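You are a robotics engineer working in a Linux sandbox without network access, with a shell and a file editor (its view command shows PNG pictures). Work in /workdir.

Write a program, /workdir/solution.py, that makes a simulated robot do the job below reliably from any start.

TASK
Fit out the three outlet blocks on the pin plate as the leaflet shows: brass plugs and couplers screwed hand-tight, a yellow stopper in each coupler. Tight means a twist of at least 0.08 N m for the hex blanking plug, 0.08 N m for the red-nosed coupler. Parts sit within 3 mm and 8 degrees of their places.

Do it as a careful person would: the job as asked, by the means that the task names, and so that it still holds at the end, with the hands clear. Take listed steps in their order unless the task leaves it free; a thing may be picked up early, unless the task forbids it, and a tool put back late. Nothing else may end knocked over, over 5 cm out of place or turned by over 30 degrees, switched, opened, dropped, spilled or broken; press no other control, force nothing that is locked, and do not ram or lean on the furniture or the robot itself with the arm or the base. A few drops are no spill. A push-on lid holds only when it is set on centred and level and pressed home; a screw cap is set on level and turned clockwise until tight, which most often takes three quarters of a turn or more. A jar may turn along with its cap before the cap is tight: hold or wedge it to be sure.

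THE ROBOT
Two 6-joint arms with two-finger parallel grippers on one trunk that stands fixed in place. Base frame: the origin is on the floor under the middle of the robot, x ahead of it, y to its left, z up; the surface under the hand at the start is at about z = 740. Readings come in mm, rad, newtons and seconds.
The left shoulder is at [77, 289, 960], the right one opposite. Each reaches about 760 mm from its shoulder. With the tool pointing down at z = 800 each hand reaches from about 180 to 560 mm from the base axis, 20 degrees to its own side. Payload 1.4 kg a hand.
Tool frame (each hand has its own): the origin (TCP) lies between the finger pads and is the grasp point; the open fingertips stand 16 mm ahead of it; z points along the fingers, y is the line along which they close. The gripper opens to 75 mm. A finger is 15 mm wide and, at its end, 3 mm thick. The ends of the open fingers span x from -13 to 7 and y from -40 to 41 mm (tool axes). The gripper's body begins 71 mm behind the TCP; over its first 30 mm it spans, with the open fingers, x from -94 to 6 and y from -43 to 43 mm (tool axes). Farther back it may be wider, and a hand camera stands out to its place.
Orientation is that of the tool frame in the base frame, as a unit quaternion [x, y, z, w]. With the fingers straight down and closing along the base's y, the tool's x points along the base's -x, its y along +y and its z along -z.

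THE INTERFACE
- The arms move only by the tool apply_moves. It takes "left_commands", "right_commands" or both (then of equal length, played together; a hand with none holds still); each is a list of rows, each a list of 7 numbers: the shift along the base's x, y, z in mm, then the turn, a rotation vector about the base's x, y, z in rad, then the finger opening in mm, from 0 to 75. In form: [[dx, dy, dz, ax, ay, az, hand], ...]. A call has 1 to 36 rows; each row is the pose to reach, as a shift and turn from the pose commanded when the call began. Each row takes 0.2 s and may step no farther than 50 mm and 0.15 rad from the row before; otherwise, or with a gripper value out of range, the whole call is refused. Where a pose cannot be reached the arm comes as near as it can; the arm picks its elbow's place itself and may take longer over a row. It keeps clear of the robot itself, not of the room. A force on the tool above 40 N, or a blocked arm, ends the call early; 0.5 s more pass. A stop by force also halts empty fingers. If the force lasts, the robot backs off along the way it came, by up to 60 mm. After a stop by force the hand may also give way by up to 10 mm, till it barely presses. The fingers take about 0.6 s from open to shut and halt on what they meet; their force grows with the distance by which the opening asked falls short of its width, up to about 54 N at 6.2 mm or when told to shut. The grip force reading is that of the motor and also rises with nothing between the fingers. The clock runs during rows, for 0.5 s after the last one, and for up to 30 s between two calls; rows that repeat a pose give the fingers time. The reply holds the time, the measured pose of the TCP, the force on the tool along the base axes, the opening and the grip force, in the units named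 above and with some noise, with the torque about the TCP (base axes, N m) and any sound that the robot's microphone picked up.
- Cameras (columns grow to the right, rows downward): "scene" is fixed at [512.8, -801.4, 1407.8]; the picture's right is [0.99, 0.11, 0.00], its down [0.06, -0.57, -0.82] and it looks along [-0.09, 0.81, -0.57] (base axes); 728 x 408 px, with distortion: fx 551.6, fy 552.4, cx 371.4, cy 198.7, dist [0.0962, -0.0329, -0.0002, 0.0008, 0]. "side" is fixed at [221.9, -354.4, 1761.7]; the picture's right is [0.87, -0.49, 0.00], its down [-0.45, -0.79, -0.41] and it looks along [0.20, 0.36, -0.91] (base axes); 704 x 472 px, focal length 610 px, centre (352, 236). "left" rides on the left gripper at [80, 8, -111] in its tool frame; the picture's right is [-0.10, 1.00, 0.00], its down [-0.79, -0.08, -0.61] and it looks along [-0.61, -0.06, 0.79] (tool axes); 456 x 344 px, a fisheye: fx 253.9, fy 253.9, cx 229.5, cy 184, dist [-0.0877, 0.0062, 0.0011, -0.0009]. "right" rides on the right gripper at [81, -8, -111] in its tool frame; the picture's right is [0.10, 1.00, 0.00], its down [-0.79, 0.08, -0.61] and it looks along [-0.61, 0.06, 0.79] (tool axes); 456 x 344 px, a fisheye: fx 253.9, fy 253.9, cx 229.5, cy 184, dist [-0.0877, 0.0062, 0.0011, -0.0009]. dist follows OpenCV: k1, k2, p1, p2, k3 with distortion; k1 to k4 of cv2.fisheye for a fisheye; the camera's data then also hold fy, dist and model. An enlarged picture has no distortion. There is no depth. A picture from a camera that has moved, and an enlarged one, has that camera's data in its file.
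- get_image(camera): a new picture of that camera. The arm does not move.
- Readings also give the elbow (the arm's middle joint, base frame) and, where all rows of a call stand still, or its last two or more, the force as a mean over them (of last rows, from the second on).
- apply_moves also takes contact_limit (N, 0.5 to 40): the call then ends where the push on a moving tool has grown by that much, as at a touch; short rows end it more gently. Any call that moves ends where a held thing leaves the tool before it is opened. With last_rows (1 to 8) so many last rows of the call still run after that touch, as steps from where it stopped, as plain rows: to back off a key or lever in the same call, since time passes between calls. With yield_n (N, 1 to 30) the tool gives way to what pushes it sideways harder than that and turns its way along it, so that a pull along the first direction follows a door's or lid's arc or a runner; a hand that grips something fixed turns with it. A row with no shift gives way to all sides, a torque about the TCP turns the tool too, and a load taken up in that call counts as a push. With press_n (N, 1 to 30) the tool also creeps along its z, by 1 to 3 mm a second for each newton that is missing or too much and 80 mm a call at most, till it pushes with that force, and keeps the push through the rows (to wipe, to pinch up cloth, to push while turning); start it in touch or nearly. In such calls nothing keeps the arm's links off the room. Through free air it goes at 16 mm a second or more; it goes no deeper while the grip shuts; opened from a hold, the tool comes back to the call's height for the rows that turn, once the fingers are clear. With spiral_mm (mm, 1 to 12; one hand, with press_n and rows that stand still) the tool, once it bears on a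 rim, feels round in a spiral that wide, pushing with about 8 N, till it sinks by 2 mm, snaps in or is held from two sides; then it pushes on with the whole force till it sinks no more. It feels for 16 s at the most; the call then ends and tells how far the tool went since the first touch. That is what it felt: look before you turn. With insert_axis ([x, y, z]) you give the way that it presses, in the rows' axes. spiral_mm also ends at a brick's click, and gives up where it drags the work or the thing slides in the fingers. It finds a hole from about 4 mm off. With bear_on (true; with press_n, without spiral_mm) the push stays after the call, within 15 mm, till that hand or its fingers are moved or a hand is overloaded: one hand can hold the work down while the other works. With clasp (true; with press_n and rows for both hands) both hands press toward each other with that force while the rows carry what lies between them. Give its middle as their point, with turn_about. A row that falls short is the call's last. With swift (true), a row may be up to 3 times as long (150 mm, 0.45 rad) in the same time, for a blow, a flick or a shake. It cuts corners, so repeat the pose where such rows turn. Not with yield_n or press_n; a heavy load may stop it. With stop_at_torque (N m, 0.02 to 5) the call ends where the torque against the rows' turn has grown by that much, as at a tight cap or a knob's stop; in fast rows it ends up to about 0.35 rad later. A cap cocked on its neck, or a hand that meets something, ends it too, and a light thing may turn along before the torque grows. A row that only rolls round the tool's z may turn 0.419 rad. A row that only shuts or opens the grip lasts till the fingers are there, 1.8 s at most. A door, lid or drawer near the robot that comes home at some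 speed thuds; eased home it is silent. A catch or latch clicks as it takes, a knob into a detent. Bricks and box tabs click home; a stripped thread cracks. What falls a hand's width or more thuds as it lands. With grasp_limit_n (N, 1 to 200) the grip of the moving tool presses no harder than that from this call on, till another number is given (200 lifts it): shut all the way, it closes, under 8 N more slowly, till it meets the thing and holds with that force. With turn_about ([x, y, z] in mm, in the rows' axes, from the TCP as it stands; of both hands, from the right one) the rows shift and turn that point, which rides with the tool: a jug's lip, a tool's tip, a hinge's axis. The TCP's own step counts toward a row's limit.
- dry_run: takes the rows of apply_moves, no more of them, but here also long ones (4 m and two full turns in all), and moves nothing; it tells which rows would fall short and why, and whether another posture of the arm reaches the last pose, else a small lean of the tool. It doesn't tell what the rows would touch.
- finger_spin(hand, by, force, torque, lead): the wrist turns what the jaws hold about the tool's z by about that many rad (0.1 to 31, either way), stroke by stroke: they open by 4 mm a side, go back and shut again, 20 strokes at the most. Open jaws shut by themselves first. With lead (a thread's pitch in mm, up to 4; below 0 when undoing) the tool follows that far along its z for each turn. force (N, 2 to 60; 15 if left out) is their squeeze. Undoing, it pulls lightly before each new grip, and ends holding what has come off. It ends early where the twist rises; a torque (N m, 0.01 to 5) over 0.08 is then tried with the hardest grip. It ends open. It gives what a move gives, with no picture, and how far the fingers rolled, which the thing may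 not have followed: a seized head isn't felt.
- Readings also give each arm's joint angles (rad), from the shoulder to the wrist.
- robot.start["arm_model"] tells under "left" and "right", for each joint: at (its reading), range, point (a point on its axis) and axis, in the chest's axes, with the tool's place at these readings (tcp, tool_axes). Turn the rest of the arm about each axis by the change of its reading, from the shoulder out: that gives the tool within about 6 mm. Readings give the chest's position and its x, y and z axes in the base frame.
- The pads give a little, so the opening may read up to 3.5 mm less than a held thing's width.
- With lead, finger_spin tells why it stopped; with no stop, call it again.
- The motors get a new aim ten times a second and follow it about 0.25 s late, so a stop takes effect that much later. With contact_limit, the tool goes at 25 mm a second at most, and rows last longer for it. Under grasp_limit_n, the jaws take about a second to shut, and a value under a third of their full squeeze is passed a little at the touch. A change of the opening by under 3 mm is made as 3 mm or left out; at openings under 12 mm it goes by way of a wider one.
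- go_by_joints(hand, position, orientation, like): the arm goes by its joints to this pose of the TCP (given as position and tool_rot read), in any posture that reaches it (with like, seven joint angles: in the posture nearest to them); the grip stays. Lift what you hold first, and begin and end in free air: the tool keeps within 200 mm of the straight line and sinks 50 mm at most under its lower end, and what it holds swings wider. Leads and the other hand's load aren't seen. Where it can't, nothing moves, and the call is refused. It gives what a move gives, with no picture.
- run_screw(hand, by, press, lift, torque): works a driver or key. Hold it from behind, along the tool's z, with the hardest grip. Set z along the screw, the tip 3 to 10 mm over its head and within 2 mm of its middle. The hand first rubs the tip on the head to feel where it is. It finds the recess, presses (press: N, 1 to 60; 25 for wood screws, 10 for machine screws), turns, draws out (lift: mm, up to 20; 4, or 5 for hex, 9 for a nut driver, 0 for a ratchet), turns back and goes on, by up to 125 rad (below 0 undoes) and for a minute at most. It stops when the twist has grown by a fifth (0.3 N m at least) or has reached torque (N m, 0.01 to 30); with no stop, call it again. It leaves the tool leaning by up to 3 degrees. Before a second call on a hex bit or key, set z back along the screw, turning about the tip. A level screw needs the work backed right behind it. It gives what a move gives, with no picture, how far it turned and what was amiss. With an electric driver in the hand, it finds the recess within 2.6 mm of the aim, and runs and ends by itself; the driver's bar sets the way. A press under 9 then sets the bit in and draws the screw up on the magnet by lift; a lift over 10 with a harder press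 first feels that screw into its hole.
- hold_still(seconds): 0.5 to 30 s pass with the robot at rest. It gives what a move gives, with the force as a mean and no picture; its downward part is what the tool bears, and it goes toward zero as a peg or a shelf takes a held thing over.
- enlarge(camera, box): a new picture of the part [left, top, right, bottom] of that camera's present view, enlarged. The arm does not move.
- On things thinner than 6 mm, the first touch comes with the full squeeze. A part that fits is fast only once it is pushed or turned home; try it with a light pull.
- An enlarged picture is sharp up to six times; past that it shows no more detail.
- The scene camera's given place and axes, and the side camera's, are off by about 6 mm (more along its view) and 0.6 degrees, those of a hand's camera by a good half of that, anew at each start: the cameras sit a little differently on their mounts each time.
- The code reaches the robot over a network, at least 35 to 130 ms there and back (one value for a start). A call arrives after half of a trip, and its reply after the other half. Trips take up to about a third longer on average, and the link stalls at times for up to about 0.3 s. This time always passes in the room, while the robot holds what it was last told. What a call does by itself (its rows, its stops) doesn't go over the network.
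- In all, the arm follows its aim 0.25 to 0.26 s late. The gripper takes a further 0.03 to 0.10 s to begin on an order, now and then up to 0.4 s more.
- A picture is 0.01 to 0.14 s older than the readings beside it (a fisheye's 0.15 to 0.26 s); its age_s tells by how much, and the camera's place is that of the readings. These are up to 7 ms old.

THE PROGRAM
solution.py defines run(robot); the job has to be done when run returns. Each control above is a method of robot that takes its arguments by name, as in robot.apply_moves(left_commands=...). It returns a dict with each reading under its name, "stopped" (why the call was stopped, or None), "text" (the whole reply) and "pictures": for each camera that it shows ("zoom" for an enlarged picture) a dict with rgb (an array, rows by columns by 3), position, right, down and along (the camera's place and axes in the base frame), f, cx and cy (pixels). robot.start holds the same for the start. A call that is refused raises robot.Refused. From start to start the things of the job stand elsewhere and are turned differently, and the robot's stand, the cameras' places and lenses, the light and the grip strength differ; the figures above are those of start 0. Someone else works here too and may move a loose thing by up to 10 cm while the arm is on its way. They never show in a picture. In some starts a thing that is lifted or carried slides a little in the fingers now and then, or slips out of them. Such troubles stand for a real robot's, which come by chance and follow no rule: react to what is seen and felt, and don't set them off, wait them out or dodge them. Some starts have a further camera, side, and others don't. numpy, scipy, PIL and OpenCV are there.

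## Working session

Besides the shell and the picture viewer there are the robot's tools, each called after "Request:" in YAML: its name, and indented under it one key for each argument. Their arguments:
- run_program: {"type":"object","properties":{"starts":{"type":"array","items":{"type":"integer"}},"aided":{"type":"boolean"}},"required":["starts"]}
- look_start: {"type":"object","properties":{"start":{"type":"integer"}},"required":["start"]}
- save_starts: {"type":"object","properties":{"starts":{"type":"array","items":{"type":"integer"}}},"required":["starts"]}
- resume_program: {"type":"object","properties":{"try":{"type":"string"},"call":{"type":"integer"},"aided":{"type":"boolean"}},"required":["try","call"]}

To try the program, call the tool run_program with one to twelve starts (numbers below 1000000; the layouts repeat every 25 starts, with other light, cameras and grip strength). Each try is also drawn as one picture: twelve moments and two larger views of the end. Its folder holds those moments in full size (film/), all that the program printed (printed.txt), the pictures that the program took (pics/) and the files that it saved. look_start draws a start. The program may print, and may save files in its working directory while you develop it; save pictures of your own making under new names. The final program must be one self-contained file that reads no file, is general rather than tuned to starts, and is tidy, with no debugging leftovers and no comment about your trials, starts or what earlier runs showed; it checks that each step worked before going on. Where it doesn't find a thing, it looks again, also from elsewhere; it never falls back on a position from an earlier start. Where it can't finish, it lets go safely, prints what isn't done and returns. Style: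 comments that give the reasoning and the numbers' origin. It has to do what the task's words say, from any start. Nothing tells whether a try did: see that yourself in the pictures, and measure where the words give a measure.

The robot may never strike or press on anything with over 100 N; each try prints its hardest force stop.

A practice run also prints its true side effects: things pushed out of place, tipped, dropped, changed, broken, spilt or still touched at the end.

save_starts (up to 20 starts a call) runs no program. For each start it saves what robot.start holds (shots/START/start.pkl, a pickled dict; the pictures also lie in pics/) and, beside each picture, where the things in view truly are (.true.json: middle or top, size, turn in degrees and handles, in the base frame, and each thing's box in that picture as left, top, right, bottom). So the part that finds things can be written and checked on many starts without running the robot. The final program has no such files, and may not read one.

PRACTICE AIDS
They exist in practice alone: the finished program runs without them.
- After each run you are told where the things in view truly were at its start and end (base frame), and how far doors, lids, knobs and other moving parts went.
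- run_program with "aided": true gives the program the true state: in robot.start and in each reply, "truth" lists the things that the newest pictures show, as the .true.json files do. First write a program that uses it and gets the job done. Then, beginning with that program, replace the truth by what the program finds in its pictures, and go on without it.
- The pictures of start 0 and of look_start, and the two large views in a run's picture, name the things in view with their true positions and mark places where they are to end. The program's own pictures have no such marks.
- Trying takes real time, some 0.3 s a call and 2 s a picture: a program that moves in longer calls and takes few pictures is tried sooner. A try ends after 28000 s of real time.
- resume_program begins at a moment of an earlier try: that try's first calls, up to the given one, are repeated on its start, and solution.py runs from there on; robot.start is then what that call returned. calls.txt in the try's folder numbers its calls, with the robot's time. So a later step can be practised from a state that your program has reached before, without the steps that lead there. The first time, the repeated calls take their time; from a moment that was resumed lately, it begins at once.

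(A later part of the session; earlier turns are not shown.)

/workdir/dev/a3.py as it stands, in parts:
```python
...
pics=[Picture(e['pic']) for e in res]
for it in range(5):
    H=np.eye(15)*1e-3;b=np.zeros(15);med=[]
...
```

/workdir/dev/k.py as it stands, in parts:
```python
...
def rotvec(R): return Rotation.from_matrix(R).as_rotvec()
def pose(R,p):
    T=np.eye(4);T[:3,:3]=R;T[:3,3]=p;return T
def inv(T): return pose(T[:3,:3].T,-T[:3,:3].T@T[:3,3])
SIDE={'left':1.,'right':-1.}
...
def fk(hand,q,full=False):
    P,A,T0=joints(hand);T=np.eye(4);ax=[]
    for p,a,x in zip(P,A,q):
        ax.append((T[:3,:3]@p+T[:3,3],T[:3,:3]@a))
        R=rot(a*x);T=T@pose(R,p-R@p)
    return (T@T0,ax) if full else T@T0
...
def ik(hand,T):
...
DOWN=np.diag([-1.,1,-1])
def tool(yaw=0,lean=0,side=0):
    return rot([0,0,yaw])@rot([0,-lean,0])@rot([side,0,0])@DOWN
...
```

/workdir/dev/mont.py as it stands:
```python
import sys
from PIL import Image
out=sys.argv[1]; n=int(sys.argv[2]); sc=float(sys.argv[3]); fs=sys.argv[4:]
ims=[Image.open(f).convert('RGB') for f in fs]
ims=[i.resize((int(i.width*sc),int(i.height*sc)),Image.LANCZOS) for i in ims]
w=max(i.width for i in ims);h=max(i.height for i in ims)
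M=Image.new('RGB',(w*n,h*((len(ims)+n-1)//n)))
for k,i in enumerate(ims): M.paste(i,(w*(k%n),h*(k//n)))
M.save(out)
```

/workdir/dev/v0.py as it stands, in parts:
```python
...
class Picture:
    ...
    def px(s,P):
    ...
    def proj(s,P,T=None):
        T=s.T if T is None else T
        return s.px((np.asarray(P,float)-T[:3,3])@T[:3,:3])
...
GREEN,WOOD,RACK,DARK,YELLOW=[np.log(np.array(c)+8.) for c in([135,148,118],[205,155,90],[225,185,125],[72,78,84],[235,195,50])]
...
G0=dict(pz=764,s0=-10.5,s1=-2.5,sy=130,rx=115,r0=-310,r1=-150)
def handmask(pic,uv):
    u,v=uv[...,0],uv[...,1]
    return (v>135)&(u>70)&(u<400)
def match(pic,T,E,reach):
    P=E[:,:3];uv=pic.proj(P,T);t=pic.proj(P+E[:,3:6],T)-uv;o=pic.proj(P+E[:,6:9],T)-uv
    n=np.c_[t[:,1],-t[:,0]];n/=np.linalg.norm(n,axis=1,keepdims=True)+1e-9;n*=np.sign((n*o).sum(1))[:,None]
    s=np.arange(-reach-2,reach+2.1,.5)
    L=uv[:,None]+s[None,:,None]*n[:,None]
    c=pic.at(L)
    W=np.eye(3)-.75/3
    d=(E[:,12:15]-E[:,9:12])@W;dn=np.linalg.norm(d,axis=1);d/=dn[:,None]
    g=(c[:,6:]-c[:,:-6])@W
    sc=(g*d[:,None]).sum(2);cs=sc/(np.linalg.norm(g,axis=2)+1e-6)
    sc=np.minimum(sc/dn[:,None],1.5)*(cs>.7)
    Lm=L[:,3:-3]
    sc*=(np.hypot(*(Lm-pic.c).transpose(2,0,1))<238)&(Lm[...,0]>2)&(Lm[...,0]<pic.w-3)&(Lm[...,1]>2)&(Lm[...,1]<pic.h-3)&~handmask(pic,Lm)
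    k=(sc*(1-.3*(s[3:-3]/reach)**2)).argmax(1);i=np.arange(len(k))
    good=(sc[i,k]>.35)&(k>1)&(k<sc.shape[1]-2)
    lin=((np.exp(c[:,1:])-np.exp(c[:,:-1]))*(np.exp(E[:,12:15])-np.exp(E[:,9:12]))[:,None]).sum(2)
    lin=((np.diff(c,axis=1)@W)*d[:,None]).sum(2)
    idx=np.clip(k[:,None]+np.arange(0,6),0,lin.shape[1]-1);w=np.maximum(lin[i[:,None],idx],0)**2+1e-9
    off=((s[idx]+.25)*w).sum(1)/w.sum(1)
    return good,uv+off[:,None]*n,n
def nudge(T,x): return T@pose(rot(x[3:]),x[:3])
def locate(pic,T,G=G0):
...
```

```bash
cd /workdir; python3 - <<'E'
import re
s=open('dev/v0.py').read()
a=s.index("    lin=((np.exp");b=s.index("    return good,uv")
s=s[:a]+'''    v=np.exp(c);idx=np.clip(k[:,None]+np.arange(-1,8),0,v.shape[1]-1);v=v[i[:,None],idx]
    dv=v[:,-2:].mean(1)-v[:,:2].mean(1)
    w=np.maximum((np.diff(v,axis=1)*dv[:,None]).sum(2),0)**2+1e-9
    off=((s[idx[:,:-1]]+.25)*w).sum(1)/w.sum(1)
'''+s[b:]
open('dev/v0.py','w').write(s)
E
sed -i 's/for it in range(5):/for it in range(8):/' dev/a3.py; python3 dev/a3.py | tail -2
cat > dev/a4.py <<'E'
import pickle,sys; sys.path.insert(0,'dev')
from v0 import *
from scipy.optimize import least_squares
np.set_printoptions(precision=2,suppress=True,linewidth=170)
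res=pickle.load(open('/tmp/res2.pkl','rb'))
def grav(h,q):
    T,ax=fk(h,q,True)
    # link masses lumped
    pts=[(1,(ax[1][0]+ax[2][0])/2,1.2),(2,(ax[2][0]+ax[3][0])/2,1.),(3,ax[4][0],.45),(5,(T@[-44,0,-90,1])[:3],.9)]
    tau=np.zeros(6)
    for j in range(6):
        for k,p,m in pts:
            if k>=j: tau[j]+=np.cross(p-ax[j][0],[0,0,-9.8*m])@ax[j][1]/1000
    return tau
for run in ('006_start0','006_start8'):
  for h in SIDE:
    D=[e for e in res if e['run']==run and e['h']==h and e['sd'][:3].max()<1.5]
    for e in D: e['q']=ik(h,e['M'])[0];e['tau']=grav(h,e['q']);e['lag']=ik(h,e['cmd'])[0]-e['q']
    for mode in range(4):
        def f(x):
            o=[]
            for e in D:
                q=e['q']+x[:6]
                if mode>=1: q=q+x[12:18]*e['tau']
                if mode>=2: q=q+x[18:24]*np.tanh(e['lag']/.003)
                if mode>=3: q=q+x[24:30]*(e['q']-[0,.7,1.2,1,1.57,0])
                T=nudge(fk(h,q),x[6:12]*[100,100,100,1,1,1]);d=inv(T)@e['Tt']
                o+=[*(T[:3,:3]@d[:3,3]),*(T[:3,:3]@rotvec(d[:3,:3])*150)]
            return np.r_[o,x[:6]*5,x[6:9]*30,x[9:12]*150,x[12:]*10]
        s=least_squares(f,np.zeros(30),loss='soft_l1');r=s.fun[:6*len(D)].reshape(-1,6)
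        print(run,h,len(D),mode,'rms',np.sqrt((r**2).mean(0)),'off',np.degrees(s.x[:6]),s.x[6:9]*100,np.degrees(s.x[9:12]), np.degrees(s.x[6+6*mode:12+6*mode]) if mode else '')
E
python3 dev/a4.py
```

```text
0.12055545381203907 [ -11.98   98.63 -135.46  137.99  760.81  -10.56   -0.92 -130.63  133.07  760.74 -115.22  115.71 -310.79 -151.47  757.71]
0.12198596409863605 [ -12.     98.65 -135.42  138.07  760.77  -10.57   -0.93 -130.62  133.14  760.76 -115.21  115.68 -310.79 -151.46  757.74]
006_start0 left 17 0 rms [ 2.14 30.8   1.84  0.76  1.44  0.44] off [ 0.    0.68  0.43 -0.88  1.57  2.94] [-0.16  0.6  -5.01] [ 0.6  -0.29 -0.01] 
006_start0 left 17 1 rms [ 2.05 30.78  1.65  0.76  1.57  0.43] off [ 0.01  0.9   1.05 -0.62  1.51  2.95] [-0.03  0.78 -4.09] [ 0.6  -0.34 -0.01] [ 0.   -0.02 -0.21  0.57  0.63  0.  ]
006_start0 left 17 2 rms [ 2.04 30.43  1.45  0.79  1.42  0.37] off [-0.19  0.29  1.37 -0.54  1.43  2.85] [-0.58  0.32 -2.76] [ 0.54 -0.39 -0.01] [-0.39 -0.04  0.13  0.28  0.05 -0.07]
006_start0 left 17 3 rms [ 1.44 30.61  1.38  0.73  1.43  0.46] off [-0.36 -0.64  2.89 -1.09  1.4   2.86] [-0.59  0.29 -3.95] [ 0.48 -0.4  -0.01] [ 0.4  -0.37  0.51  2.22  0.15  0.1 ]
006_start0 right 18 0 rms [1.91 3.71 2.75 0.91 0.64 0.41] off [ 1.97 -2.91  5.78 -8.18  1.97  4.2 ] [ 0.78 -0.42 -4.47] [ 0.14 -0.46  0.01] 
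006_start0 right 18 1 rms [1.49 3.77 1.15 1.17 0.8  0.37] off [ 1.86 -6.21  9.11 -7.68  1.78  4.07] [ 0.79 -0.06 -0.49] [ 0.31 -0.4   0.  ] [-0.    0.32 -0.76  0.93  2.16  0.  ]
006_start0 right 18 2 rms [1.17 3.58 1.06 1.19 0.83 0.34] off [ 1.8  -6.04  9.34 -7.88  1.9   4.13] [ 0.45  0.35 -2.22] [ 0.19 -0.48  0.  ] [-0.27 -0.04 -0.01  0.22 -0.23 -0.05]
006_start0 right 18 3 rms [1.09 2.19 1.08 1.08 0.93 0.9 ] off [ 0.87 -5.98  9.05 -7.88  1.78  4.1 ] [ 0.16  0.05 -1.56] [ 0.3  -0.48  0.  ] [ 1.84  0.5   0.49  1.77 -0.46 -0.13]
006_start8 left 16 0 rms [ 2.45 15.28  2.22  0.97  0.94  0.45] off [-0.62  1.74 -1.6   1.73 -0.41  0.01] [-1.27  0.68 -1.88] [ 0.43 -0.37 -0.01] 
006_start8 left 16 1 rms [ 2.12 15.26  1.86  0.99  1.25  0.47] off [-0.64  2.66 -2.47  1.69 -0.51 -0.02] [-0.59  1.26 -1.6 ] [ 0.22 -0.22 -0.01] [ 0.   -0.1   0.14  0.7  -1.93  0.  ]
006_start8 left 16 2 rms [ 1.87 15.54  1.68  0.99  1.38  0.46] off [-0.69  3.15  0.42  1.29 -0.5  -0.02] [-0.78  1.09 -3.23] [ 0.25 -0.18 -0.01] [-0.15 -0.08 -0.3  -0.03  0.   -0.04]
006_start8 left 16 3 rms [ 1.74 15.48  1.8   0.97  1.25  0.42] off [-0.82  4.52 -1.98  1.78 -0.49 -0.05] [-0.49  1.02 -0.94] [ 0.28 -0.17 -0.01] [0.26 2.1  1.16 0.52 0.97 0.02]
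006_start8 right 19 0 rms [1.62 3.49 1.22 0.94 1.28 0.44] off [ 0.52  1.31 -1.66  1.86  3.89  0.36] [ 0.6  -1.36  1.69] [0.41 0.13 0.01] 
006_start8 right 19 1 rms [1.61 3.49 0.95 1.01 1.07 0.42] off [ 0.57  2.4  -2.1   2.18  3.96  0.43] [ 0.76 -1.53  2.25] [0.29 0.06 0.01] [-0.   -0.11  0.01  0.41  0.13  0.  ]
006_start8 right 19 2 rms [1.38 3.35 0.85 0.92 1.07 0.39] off [ 0.53  1.96 -2.91  2.43  3.98  0.4 ] [ 1.05 -1.05  3.69] [0.26 0.1  0.01] [-0.05  0.12  0.29  0.18 -0.07 -0.01]
006_start8 right 19 3 rms [1.15 3.1  1.24 0.86 0.93 0.4 ] off [ 0.89 -1.93 -2.01  2.8   3.95  0.4 ] [ 1.03 -1.42  4.7 ] [0.27 0.01 0.01] [-0.44 -1.68  1.37  1.    0.29  0.12]
```

```bash
cd /workdir; (cat dev/k.py | sed '/^if __name__/,$d'; cat <<'E'
import pickle
def run(robot):
    log=[]
    def keep(r): return {k:v for k,v in r.items() if k not in('text','truth','pictures')}
    def go(hand,p,R): 
        robot.go_by_joints(hand=hand,position=list(map(float,p)),orientation=Rotation.from_matrix(R).as_quat().tolist())
        return robot.hold_still(seconds=1.5)
    def zoomat(cam,P,half):
        c=robot.start['pictures'][cam];d=np.array(P)-c['position']
        u=c['cx']+c['f']*(d@c['right'])/(d@c['along']);v=c['cy']+c['f']*(d@c['down'])/(d@c['along'])
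        return robot.enlarge(camera=cam,box=[int(u-half*1.5),int(v-half),int(u+half*1.5),int(v+half)])['pictures']['zoom']
    go('right',[250,-470,1000],DOWN)
    poses=[('left',[450,120,850],(0,.2)),('left',[440,60,860],(-1.2,.2)),('left',[420,100,850],(.9,.2)),('left',[400,260,860],(.5,0)),('left',[330,200,860],(-1.4,0)),
           ('right',[450,-40,850],(0,.2)),('right',[440,-10,860],(1.2,.2)),('right',[420,-180,850],(-.9,.2)),('right',[400,-200,860],(.1,0)),('right',[430,-150,850],(1.6,.1))]
    for i,(hand,p,a) in enumerate(poses):
        if i==5: go('left',[250,470,1000],DOWN)
        r=go(hand,p,tool(*a))
        pics=[robot.get_image(camera=hand)['pictures'][hand]]
        for box in ([30,20,170,160],[160,0,300,140],[290,20,430,160],[160,120,300,260],[10,130,130,250],[330,130,450,250]):
            pics.append(robot.enlarge(camera=hand,box=box)['pictures']['zoom'])
        log.append(dict(hand=hand,r=keep(r),pics=pics))
    pickle.dump(log,open('geo.pkl','wb'))
    G=[]
    for R in (tool(0,0),tool(1.57,0),tool(-.2,0,.6)):
        r=go('right',[400,-330,900],R)
        if not G: r=robot.apply_moves(right_commands=[[0,0,0,0,0,0,20]])
        G.append((keep(r),zoomat('scene',[420,-330,960],75),zoomat('scene',r['right_position'],30),zoomat('side',[400,-330,940],75)))
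    pickle.dump(G,open('grip.pkl','wb'))
E
) > solution.py
```

```text
(no output)
```

Request:
run_program:
  starts: [0]
  aided: true

```text
start 0: the program crashed; ended at 52 s after 100 calls; force stops 0; side effects: none; picture: runs/007_start0/film.png
truly, at the start (base frame, mm): twin-port outlet block middle [468.0, 235.0, 765.0], turned 0.0 degrees; yellow dust stopper middle [225.0, -190.0, 749.0], turned -95.0 degrees; twin-port outlet block middle [468.0, 322.0, 765.0], turned 0.0 degrees; yellow dust stopper middle [310.0, -195.0, 761.0], turned -90.0 degrees; twin-port outlet block middle [267.0, 216.0, 765.0], turned 33.0 degrees; yellow dust stopper middle [310.0, -250.0, 761.0], turned -90.0 degrees; hex blanking plug middle [544.0, -7.0, 763.0], turned 80.0 degrees; red-nosed coupler middle [551.0, -169.0, 760.0], turned 86.0 degrees; hex blanking plug middle [532.0, -111.0, 763.0], turned 153.0 degrees; red-nosed coupler middle [480.0, -195.0, 777.0], turned -90.0 degrees; hex blanking plug middle [395.0, -250.0, 763.0], turned -90.0 degrees; red-nosed coupler middle [527.0, -251.0, 762.0], turned -11.0 degrees; outlet parts board middle [395.0, 35.0, 749.0], turned -90.0 degrees; pin plate middle [437.0, 35.0, 762.0], turned -90.0 degrees; outlet block leaflet middle [730.0, 12.0, 873.0], turned -83.0 degrees
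truly, at the end (base frame, mm): twin-port outlet block middle [468.0, 235.0, 765.0], turned 0.0 degrees; yellow dust stopper middle [225.0, -190.0, 749.0], turned -95.0 degrees; twin-port outlet block middle [468.0, 322.0, 765.0], turned 0.0 degrees; yellow dust stopper middle [310.0, -195.0, 761.0], turned -90.0 degrees; twin-port outlet block middle [267.0, 216.0, 765.0], turned 33.0 degrees; yellow dust stopper middle [310.0, -250.0, 761.0], turned -90.0 degrees; hex blanking plug middle [544.0, -7.0, 763.0], turned 80.0 degrees; red-nosed coupler middle [551.0, -169.0, 760.0], turned 86.0 degrees; hex blanking plug middle [532.0, -111.0, 763.0], turned 153.0 degrees; red-nosed coupler middle [480.0, -195.0, 777.0], turned -90.0 degrees; hex blanking plug middle [395.0, -250.0, 763.0], turned -90.0 degrees; red-nosed coupler middle [527.0, -251.0, 762.0], turned -11.0 degrees; outlet parts board middle [395.0, 35.0, 749.0], turned -90.0 degrees; pin plate middle [437.0, 35.0, 762.0], turned -90.0 degrees
Traceback (most recent call last):
  File "solution.py", line 69, in run
    G.append((keep(r),zoomat('scene',[420,-330,960],75),zoomat('scene',r['right_position'],30),zoomat('side',[400,-330,940],75)))
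                                                                                               ~~~~~~^^^^^^^^^^^^^^^^^^^^^^^^^^
  File "solution.py", line 53, in zoomat
    return robot.enlarge(camera=cam,box=[int(u-half*1.5),int(v-half),int(u+half*1.5),int(v+half)])['pictures']['zoom']
           ~~~~~~~~~~~~~^^^^^^^^^^^^^^^^^^^^^^^^^^^^^^^^^^^^^^^^^^^^^^^^^^^^^^^^^^^^^^^^^^^^^^^^^^
Refused: 495 is not a number from 0 to 472
```

```bash
cd /workdir; python3 dev/mont.py /tmp/a.png 3 .9 $(ls runs/007_start0/pics/*.png | tail -9); python3 dev/mont.py /tmp/b.png 3 1 $(ls runs/007_start0/pics/*.png | sed -n '6,11p')
```

```text
(no output)
```

View /tmp/a.png

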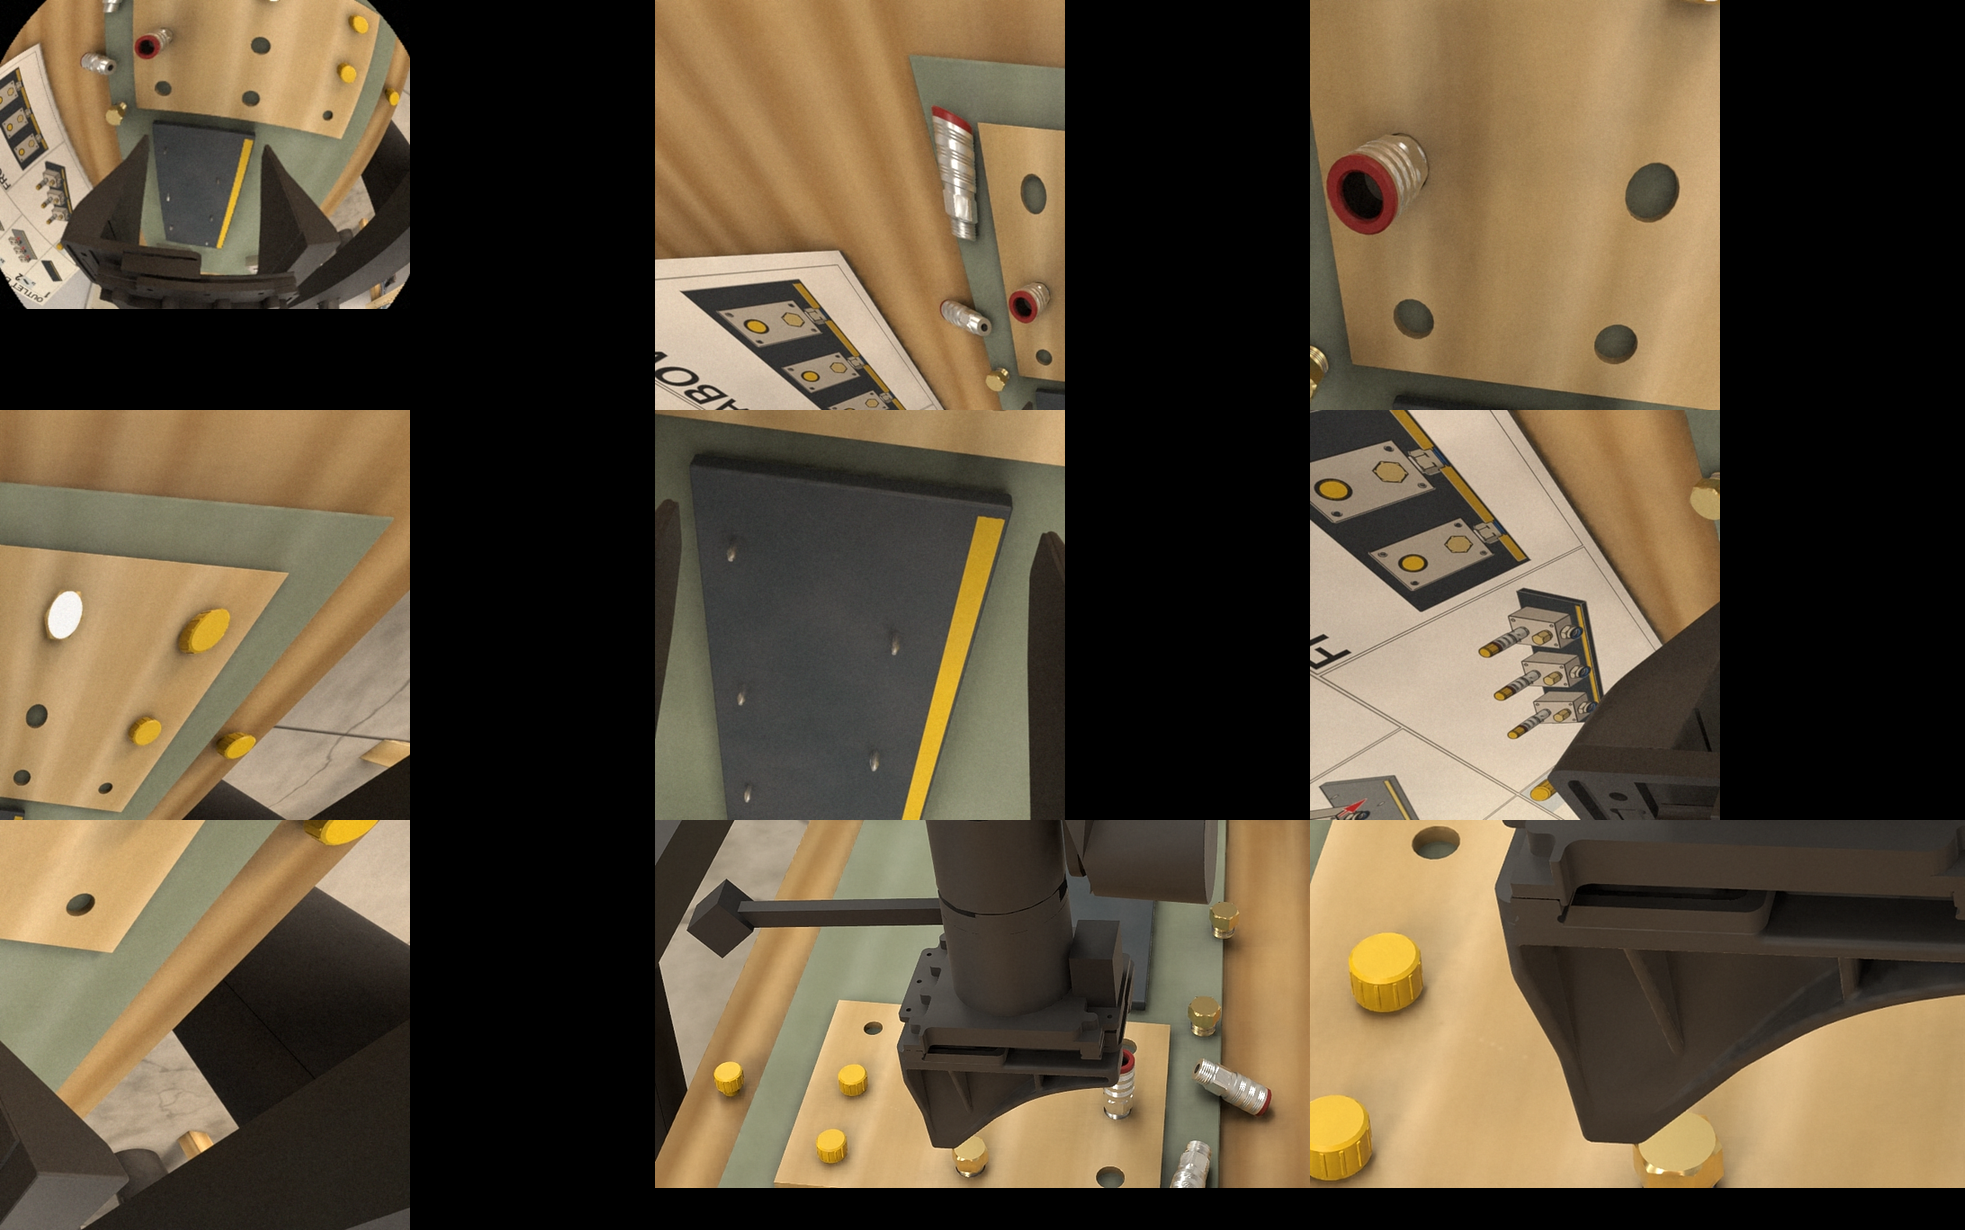

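View /tmp/b.png

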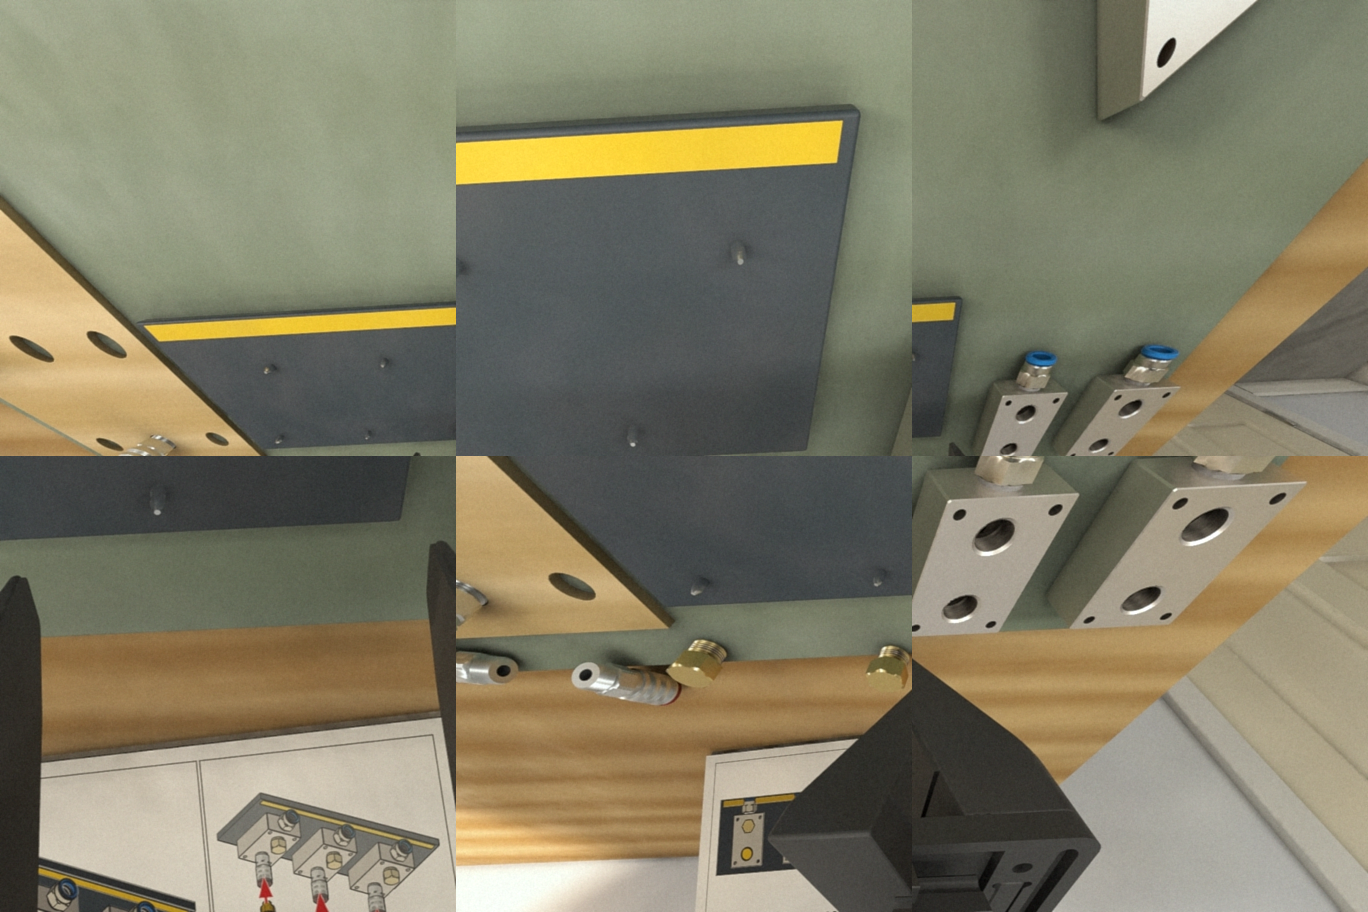

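```bash
cd /workdir; cat > dev/a5.py <<'E'
import pickle,sys; sys.path.insert(0,'dev')
import v0
from v0 import *
np.set_printoptions(precision=2,suppress=True,linewidth=170)
L=pickle.load(open('runs/007_start0/geo.pkl','rb'))
names='px0 px1 py0 py1 pz pr s0 s1 sy0 sy1 sz rx0 rx1 r0 r1 rz bx0 bx1 by0 by1 fcx fcy zcx zcy'.split()
g=np.array([-13,97,-135,135,761,1,-10.5,-1,-130,130,761,-115,115,-310,-150,758.,-150,150,-330,330,0,0,0,0])
def be(x0,x1,y0,y1,z0,z1,eye,k,cin,cout,r=0):
    out=[]
    C=np.array([[x0+r,y0+r],[x1-r,y0+r],[x1-r,y1-r],[x0+r,y1-r]],float)
    for a,b,kk in zip(C,np.roll(C,-1,0),k*2):
        t=(b-a)/np.linalg.norm(b-a);n=np.array([t[1],-t[0]])
        z=z0+r if (eye[:2]-a)@n>0 else z1-r
        for u in (np.arange(kk)+.5)/kk:
            p=np.array([*(a+(b-a)*u),z]);o=np.cross([*t,0],eye-p);o/=np.linalg.norm(o);o*=np.sign(o[:2]@n)
            out.append([*(p+r*o),*t,0,*n,0,*cin,*cout])
    return out
def fx(eye,g):
    E=be(*g[16:20],740,752,eye,[30,60],GREEN,WOOD)
    E+=be(*g[:4],752,g[4],eye,[20,40],DARK,GREEN,g[5])
    E+=be(*g[6:10],g[10],g[10],eye,[4,40],YELLOW,DARK)
    E+=be(*g[11:15],752,g[15],eye,[30,25],RACK,GREEN)
    return np.array(E)
v0.fixture=fx
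B=pose(np.eye(3),[395,35,0])
for e in L:
    e['P']=[Picture(p) for p in e['pics']]
    for p in e['P']: p.c0=p.c.copy()
    e['T']=locate(e['P'][0],inv(B)@e['P'][0].T,g)[0]
    e['rel']=[inv(e['P'][0].T)@p.T for p in e['P']]
hm=v0.handmask
for it in range(10):
    H=np.eye(24)*1e-4;b=np.zeros(24);med=[]
    for j in (16,17): H[j,j]+=1e5
    H[18:20,18:20]+=1e5;H[22:,22:]+=np.eye(2)*1e-2
    for e in L:
        T=e['T'];eye=T[:3,3].copy();E=fx(eye,g);M=[]
        for p,rel in zip(e['P'],e['rel']):
            fish=p.model=='fisheye';c=p.c.copy()
            v0.handmask=hm if fish else (lambda pic,uv:hm(pic,e['P'][0].px(np.concatenate([(uv-c)/pic.f,np.ones(uv.shape[:-1]+(1,))],-1))))
            if not fish: cc=p.c; 
            good,m,n=v0.match(p,T@rel,E,4 if fish else (10 if it<3 else 5)) 
            good&=((E[:,:3]-eye)@T[:3,2]>30)
            M.append((good,m[good],n[good]))
        def f(T,g):
            E=fx(eye,g);o=[]
            for p,rel,(good,m,n) in zip(e['P'],e['rel'],M):
                p.c=p.c0+(g[20:22] if p.model=='fisheye' else g[22:24])
                o.append(((p.proj(E[good,:3],T@rel)-m)*n).sum(1))
            return np.concatenate(o)
        r=f(T,g);med.append(np.median(abs(r)))
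        Jp=np.array([(f(nudge(T,d),g)-r)/d.sum() for d in np.diag([.01]*3+[1e-4]*3)]).T
        Jg=np.array([(f(T,g+d)-r)/d.sum() for d in np.eye(24)*.001]).T;f(T,g)
        w=np.sqrt(1/(1+(r/(3 if it<4 else 1.))**2)**2)[:,None];Jp*=w;Jg*=w;r=r*w[:,0]
        e['lin']=(Jp,Jg.copy(),r.copy())
        Q=np.linalg.qr(Jp)[0];Jg-=Q@(Q.T@Jg);r=r-Q@(Q.T@r)
        H+=Jg.T@Jg;b+=Jg.T@r
    dg=-np.linalg.solve(H,b);g=g+dg
    for e in L:
        Jp,Jg,r=e['lin'];e['T']=nudge(e['T'],-np.linalg.lstsq(Jp,r+Jg@dg,rcond=None)[0])
print(np.array(med),len(r));print(' '.join(f'{n}={v:.2f}({s:.2f})' for n,v,s in zip(names,g,.3*np.sqrt(np.diag(np.linalg.inv(H))))))
pickle.dump(([(e['T'],e['rel']) for e in L],g),open('/tmp/geoT.pkl','wb'))
E
sed -i 's/sc\*=(np.hypot(\*(Lm-pic.c).transpose(2,0,1))<238)/sc*=((np.hypot(*(Lm-pic.c).transpose(2,0,1))<238)|(pic.model!="fisheye"))/' dev/v0.py; python3 dev/a5.py
```

```text
[0.37 0.11 0.12 0.11  nan 0.14 0.13 0.11 0.14 0.1 ] 284
px0=-12.78(0.05) px1=97.97(0.05) py0=-135.79(0.08) py1=135.91(0.07) pz=764.22(0.09) pr=3.60(0.14) s0=-10.85(0.04) s1=-1.58(0.04) sy0=-130.48(0.07) sy1=131.13(0.08) sz=763.31(0.07) rx0=-115.17(0.03) rx1=115.35(0.05) r0=-311.22(0.08) r1=-150.99(0.07) rz=758.34(0.05) bx0=-150.00(0.00) bx1=150.00(0.00) by0=-331.00(0.07) by1=331.00(0.07) fcx=-0.40(0.02) fcy=-0.48(0.02) zcx=-0.24(0.03) zcy=-0.31(0.03)
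numpy/_core/fromnumeric.py:3860: RuntimeWarning: Mean of empty slice.
  return _methods._mean(a, axis=axis, dtype=dtype,
numpy/_core/_methods.py:144: RuntimeWarning: invalid value encountered in scalar divide
  ret = ret.dtype.type(ret / rcount)
```

```bash
cd /workdir; sed -i 's/s.c=np.array(\[d\[.cx.\],d\[.cy.\]\])/s.c=np.array([d["cx"],d["cy"]])-.5/' dev/v0.py
sed -i 's/^    for j in (16,17): H\[j,j\]+=1e5/    for j in (16,17,20,21,22,23): H[j,j]+=1e7/; s/H\[18:20,18:20\]+=1e5;/H[18,18]+=1e7;H[19,19]+=1e7;/' dev/a5.py; python3 dev/a5.py 2>/dev/null
cat > dev/a6.py <<'E'
import pickle,sys; sys.path.insert(0,'dev')
from v0 import *
L=pickle.load(open('runs/007_start0/geo.pkl','rb'));TT,g=pickle.load(open('/tmp/geoT.pkl','rb'))
def rect(c,half,n=160,k=5):
    xs=np.linspace(-half,half,n);X,Y=np.meshgrid(xs,xs);P=np.stack([c[0]+X,c[1]-Y,0*X+c[2]],-1)
    out=[]
    for e,(T,rel) in zip(L,TT):
        best=None
        for d,r in zip(e['pics'][1:],rel[1:]):
            p=Picture(d);uv=p.proj(P,T@r).astype(np.float32)
            if uv.min()>0 and uv.max()<455:
                a=np.ptp(uv[...,0])*np.ptp(uv[...,1])
                im=cv2.remap(p.rgb,uv[...,0],uv[...,1],cv2.INTER_CUBIC)
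                if im.mean()>50 and (best is None or a>best[0]): best=(a,im)
        if best: out.append(best)
    out=[o[1] for o in sorted(out,key=lambda o:-o[0])[:k]]
    out+= [np.zeros((n,n,3),np.uint8)]*(k-len(out))
    return out
rows=[]
for c,half,rad in (([18.5,104,764],8,2),([18.5,19,772],8,1),([81.5,-19,764],8,2),([81.5,66,772],8,1),([0,-175,758],12,8.75),([85,-175,758],12,8.5),([-85,-175,758],12,6.3)):
    ims=rect(c,half)
    for im in ims:
        if half==8: im[:]=np.clip(im*1.8,0,255)
        cv2.circle(im,(1272,1272),int(rad/half*80*16),(255,0,0),1,cv2.LINE_AA,4)
    rows.append(np.vstack(ims))
cv2.imwrite('/tmp/a.png',np.hstack(rows)[...,::-1])
E
python3 dev/a6.py
```

```text
[0.38 0.12 0.13 0.13  nan 0.16 0.16 0.13 0.15 0.11] 287
px0=-13.13(0.04) px1=97.70(0.05) py0=-135.11(0.06) py1=136.05(0.07) pz=764.89(0.08) pr=4.48(0.13) s0=-11.17(0.04) s1=-1.93(0.04) sy0=-129.75(0.05) sy1=131.13(0.08) sz=763.77(0.07) rx0=-115.17(0.03) rx1=115.12(0.05) r0=-310.20(0.03) r1=-150.24(0.04) rz=758.48(0.05) bx0=-150.00(0.00) bx1=150.00(0.00) by0=-330.00(0.00) by1=330.00(0.00) fcx=0.00(0.00) fcy=-0.00(0.00) zcx=0.00(0.00) zcy=0.00(0.00)
```

View /tmp/a.png

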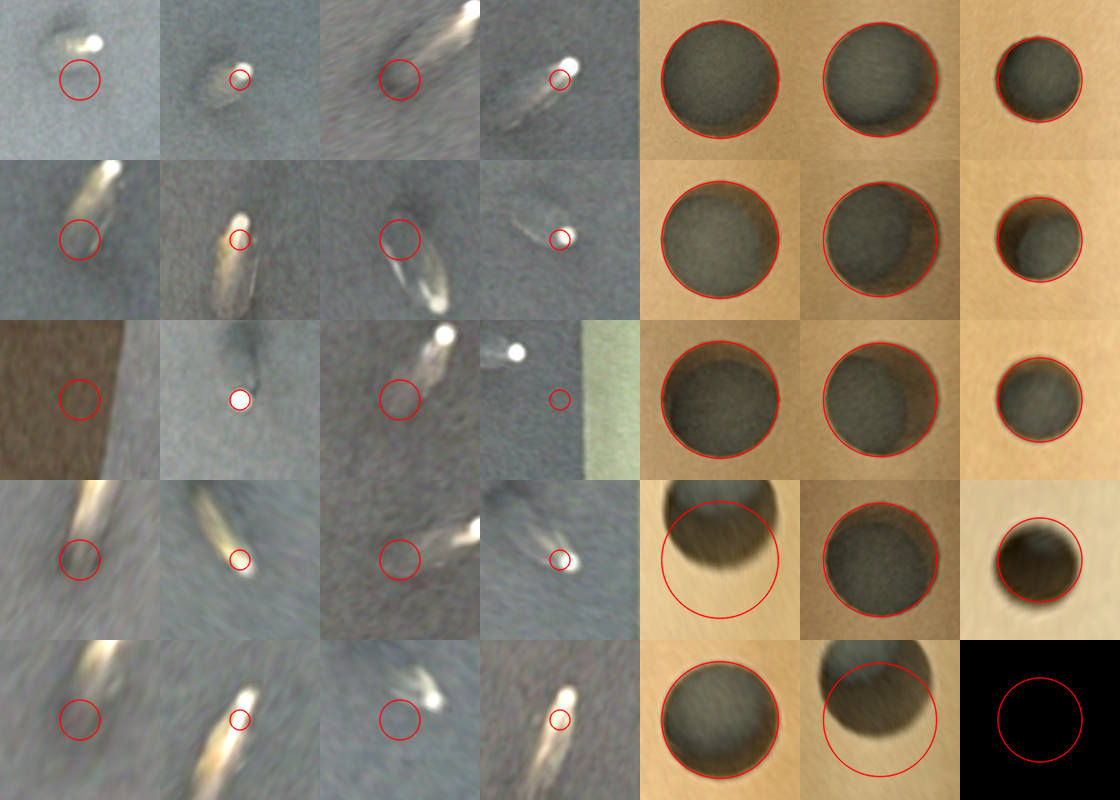

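```bash
cd /workdir; cat > dev/a7.py <<'E'
import pickle,sys; sys.path.insert(0,'dev')
from v0 import *
from scipy.optimize import least_squares
np.set_printoptions(precision=2,suppress=True,linewidth=170)
L=pickle.load(open('runs/007_start0/geo.pkl','rb'));TT,g=pickle.load(open('/tmp/geoT.pkl','rb'))
V=[(Picture(d),T@r) for i,(e,(T,rel)) in enumerate(zip(L,TT)) if i not in(0,4) for d,r in zip(e['pics'][1:],rel[1:])]
def tri(c,half,dark):
    obs=[]
    xs=np.linspace(-half,half,81);X,Y=np.meshgrid(xs,xs);P=np.stack([c[0]+X,c[1]+Y,0*X+c[2]],-1)
    for p,T in V:
        uv=p.proj(P,T).astype(np.float32)
        if uv.min()<0 or uv.max()>455 or np.ptp(uv[...,0])<6*half*.5: continue
        im=cv2.remap(p.rgb,uv[...,0],uv[...,1],cv2.INTER_LINEAR).astype(float).mean(2)
        if dark:
            if np.median(np.r_[im[0],im[-1]])<110: continue
            m=im<(im.min()+np.median(np.r_[im[0],im[-1]]))/2
            n,lab,st,ce=cv2.connectedComponentsWithStats(m.astype(np.uint8));k=1+np.argmin(np.hypot(*(ce[1:]-40).T));m=lab==k
            if m[0].any() or m[-1].any() or m[:,0].any() or m[:,-1].any(): continue
        else:
            im=cv2.GaussianBlur(im,(0,0),5)
            if im.max()<np.median(im)+50: continue
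            m=im>im.max()-8
        obs.append((P[m].mean(0),T[:3,3],2*np.sqrt(m.sum()/np.pi)*2*half/80))
    def f(x): return np.concatenate([(e+(x-e)*(c[2]-e[2])/(x[2]-e[2])-p)[:2] for p,e,_ in obs])
    s=least_squares(f,c,loss='cauchy',f_scale=.2)
    print(c,len(obs),s.x,np.median(abs(s.fun)).round(2),np.median([o[2] for o in obs]).round(2))
for y in(85,0,-85):
    tri(np.array([18.5,y+19,773]),4,0);tri(np.array([81.5,y-19,773]),4,0)
for x in (-31.5,31.5):
    for y in (-19,19): tri(np.array([85+x,200+y,778.]),5,1)
E
python3 dev/a7.py
```

```text
[ 18.5 104.  773. ] 5 [ 18.58 104.81 771.73] 0.17 0.94
[ 81.5  66.  773. ] 10 [ 81.93  66.51 772.36] 0.25 1.24
[ 18.5  19.  773. ] 6 [ 18.45  19.46 772.78] 0.12 1.18
[ 81.5 -19.  773. ] 8 [ 81.67 -18.43 772.93] 0.1 0.91
[ 18.5 -66.  773. ] 6 [ 18.52 -65.93 772.77] 0.08 1.0
[  81.5 -104.   773. ] 7 [  81.62 -103.63  773.12] 0.06 0.9
[ 53.5 181.  778. ] 5 [ 53.56 181.99 778.62] 0.06 4.7
[ 53.5 219.  778. ] 2 [ 53.39 219.71 778.85] 0.09 4.64
[116.5 181.  778. ] 5 [116.61 181.88 778.85] 0.05 4.35
[116.5 219.  778. ] 3 [116.46 219.81 778.82] 0.08 4.67
```

```bash
cd /workdir; python3 - <<'E'
s=open('dev/a5.py').read()
a=s.index("names=");b=s.index("v0.fixture=fx")
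s=s[:a]+'''names='bt bb ptx pty pbx pby s0 s1 sy0 sy1 rt rb pxoff pyoff bias sz'.split()
g=np.array([0,0,0,0,0,0,-11,-2,-130,130,0,0,0,0,0,764.]);NG=len(g)
def be(x0,x1,y0,y1,z0,z1,eye,k,cin,cout,top=(0,0),bot=(0,0)):
    out=[]
    C=np.array([[x0,y0],[x1,y0],[x1,y1],[x0,y1]],float)
    for a,b,kk,j in zip(C,np.roll(C,-1,0),k*2,(1,0,1,0)):
        t=(b-a)/np.linalg.norm(b-a);n=np.array([t[1],-t[0]])
        z,r=(z0,bot[j]) if (eye[:2]-a)@n>0 else (z1,top[j])
        for u in (np.arange(kk)+.5)/kk:
            p=np.array([*(a+(b-a)*u),z]);o=np.cross([*t,0],eye-p);o/=np.linalg.norm(o);o*=np.sign(o[:2]@n)
            out.append([*(p+r*o),*t,0,*n,0,*cin,*cout])
    return out
def fx(eye,g):
    E=be(-150,150,-330,330,740,752,eye,[30,60],GREEN,WOOD,g[[0,0]],g[[1,1]])
    E+=be(-13+g[12],97+g[12],-135+g[13],135+g[13],752,764,eye,[20,40],DARK,GREEN,g[2:4],g[4:6])
    E+=be(*g[6:10],g[15],g[15],eye,[4,40],YELLOW,DARK)
    E+=be(-115,115,-310,-150,752,758,eye,[30,25],RACK,GREEN,g[[10,10]],g[[11,11]])
    return np.array(E)
'''+s[b:]
a=s.index("    H=np.eye(24)");b=s.index("    for e in L:\n        T=e['T']")
s=s[:a]+"    H=np.eye(NG)*1e-4;b=np.zeros(NG);med=[]\n"+s[b:]
s=s.replace("np.eye(24)","np.eye(NG)").replace("                p.c=p.c0+(g[20:22] if p.model=='fisheye' else g[22:24])\n","")
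s=s.replace("o.append(((p.proj(E[good,:3],T@rel)-m)*n).sum(1))","o.append(((p.proj(E[good,:3],T@rel)-m)*n).sum(1)+g[14]*np.tanh(2*(E[good,10]-E[good,13])))")
s=s.replace("B=pose(","L=[e for i,e in enumerate(L) if i not in (0,4)]\nB=pose(")
open('dev/a8.py','w').write(s)
E
python3 dev/a8.py; sed -i 's/v=np.exp(c);idx/v=(np.exp(c)-8)**GAM[0];idx/; s/^def handmask/GAM=[1.]\ndef handmask/' dev/v0.py; sed -i 's/^v0.fixture=fx/v0.fixture=fx;v0.GAM[0]=float(sys.argv[1])/' dev/a8.py; python3 dev/a8.py 2.2;  sed -i 's/^V=\[/L=[e for i,e in enumerate(L) if i not in (0,4)]\nV=[/; s/ if i not in(0,4) for/ for/' dev/a7.py; python3 dev/a8.py 1 >/dev/null; python3 dev/a7.py
```

```text
[0.1  0.12 0.1  0.14 0.16 0.13 0.12 0.09] 282
bt=-0.11(0.05) bb=0.00(30.00) ptx=-0.33(0.03) pty=-0.54(0.05) pbx=-1.18(0.03) pby=-1.20(0.06) s0=-11.23(0.04) s1=-2.15(0.04) sy0=-129.95(0.05) sy1=129.93(0.09) rt=0.21(0.04) rb=-0.56(0.04) pxoff=-0.44(0.03) pyoff=0.33(0.06) bias=0.17(0.02) sz=764.36(0.08)
[0.1  0.12 0.11 0.13 0.15 0.14 0.11 0.1 ] 283
bt=-0.18(0.05) bb=0.00(30.00) ptx=-0.42(0.03) pty=-0.69(0.05) pbx=-1.26(0.03) pby=-1.26(0.06) s0=-11.24(0.04) s1=-2.16(0.04) sy0=-129.97(0.05) sy1=129.92(0.10) rt=0.16(0.04) rb=-0.58(0.05) pxoff=-0.48(0.03) pyoff=0.30(0.06) bias=-0.16(0.02) sz=764.37(0.08)
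[ 18.5 104.  773. ] 5 [ 19.18 106.2  770.25] 0.08 0.95
[ 81.5  66.  773. ] 10 [ 81.33  65.74 773.07] 0.25 1.23
[ 18.5  19.  773. ] 6 [ 18.19  18.67 772.95] 0.2 1.17
[ 81.5 -19.  773. ] 8 [ 81.37 -18.86 773.22] 0.11 0.92
[ 18.5 -66.  773. ] 6 [ 18.28 -66.17 773.22] 0.12 1.0
[  81.5 -104.   773. ] 7 [  81.39 -103.94  773.24] 0.04 0.9
[ 53.5 181.  778. ] 5 [ 53.04 180.6  779.47] 0.12 4.76
[ 53.5 219.  778. ] 3 [ 53.47 218.78 779.09] 0.05 4.49
[116.5 181.  778. ] 5 [116.09 180.8  779.21] 0.09 4.5
[116.5 219.  778. ] 5 [116.13 218.79 779.2 ] 0.14 4.63/workdir/dev/v0.py:63: RuntimeWarning: invalid value encountered in power
  v=(np.exp(c)-8)**GAM[0];idx=np.clip(k[:,None]+np.arange(-1,8),0,v.shape[1]-1);v=v[i[:,None],idx]
```

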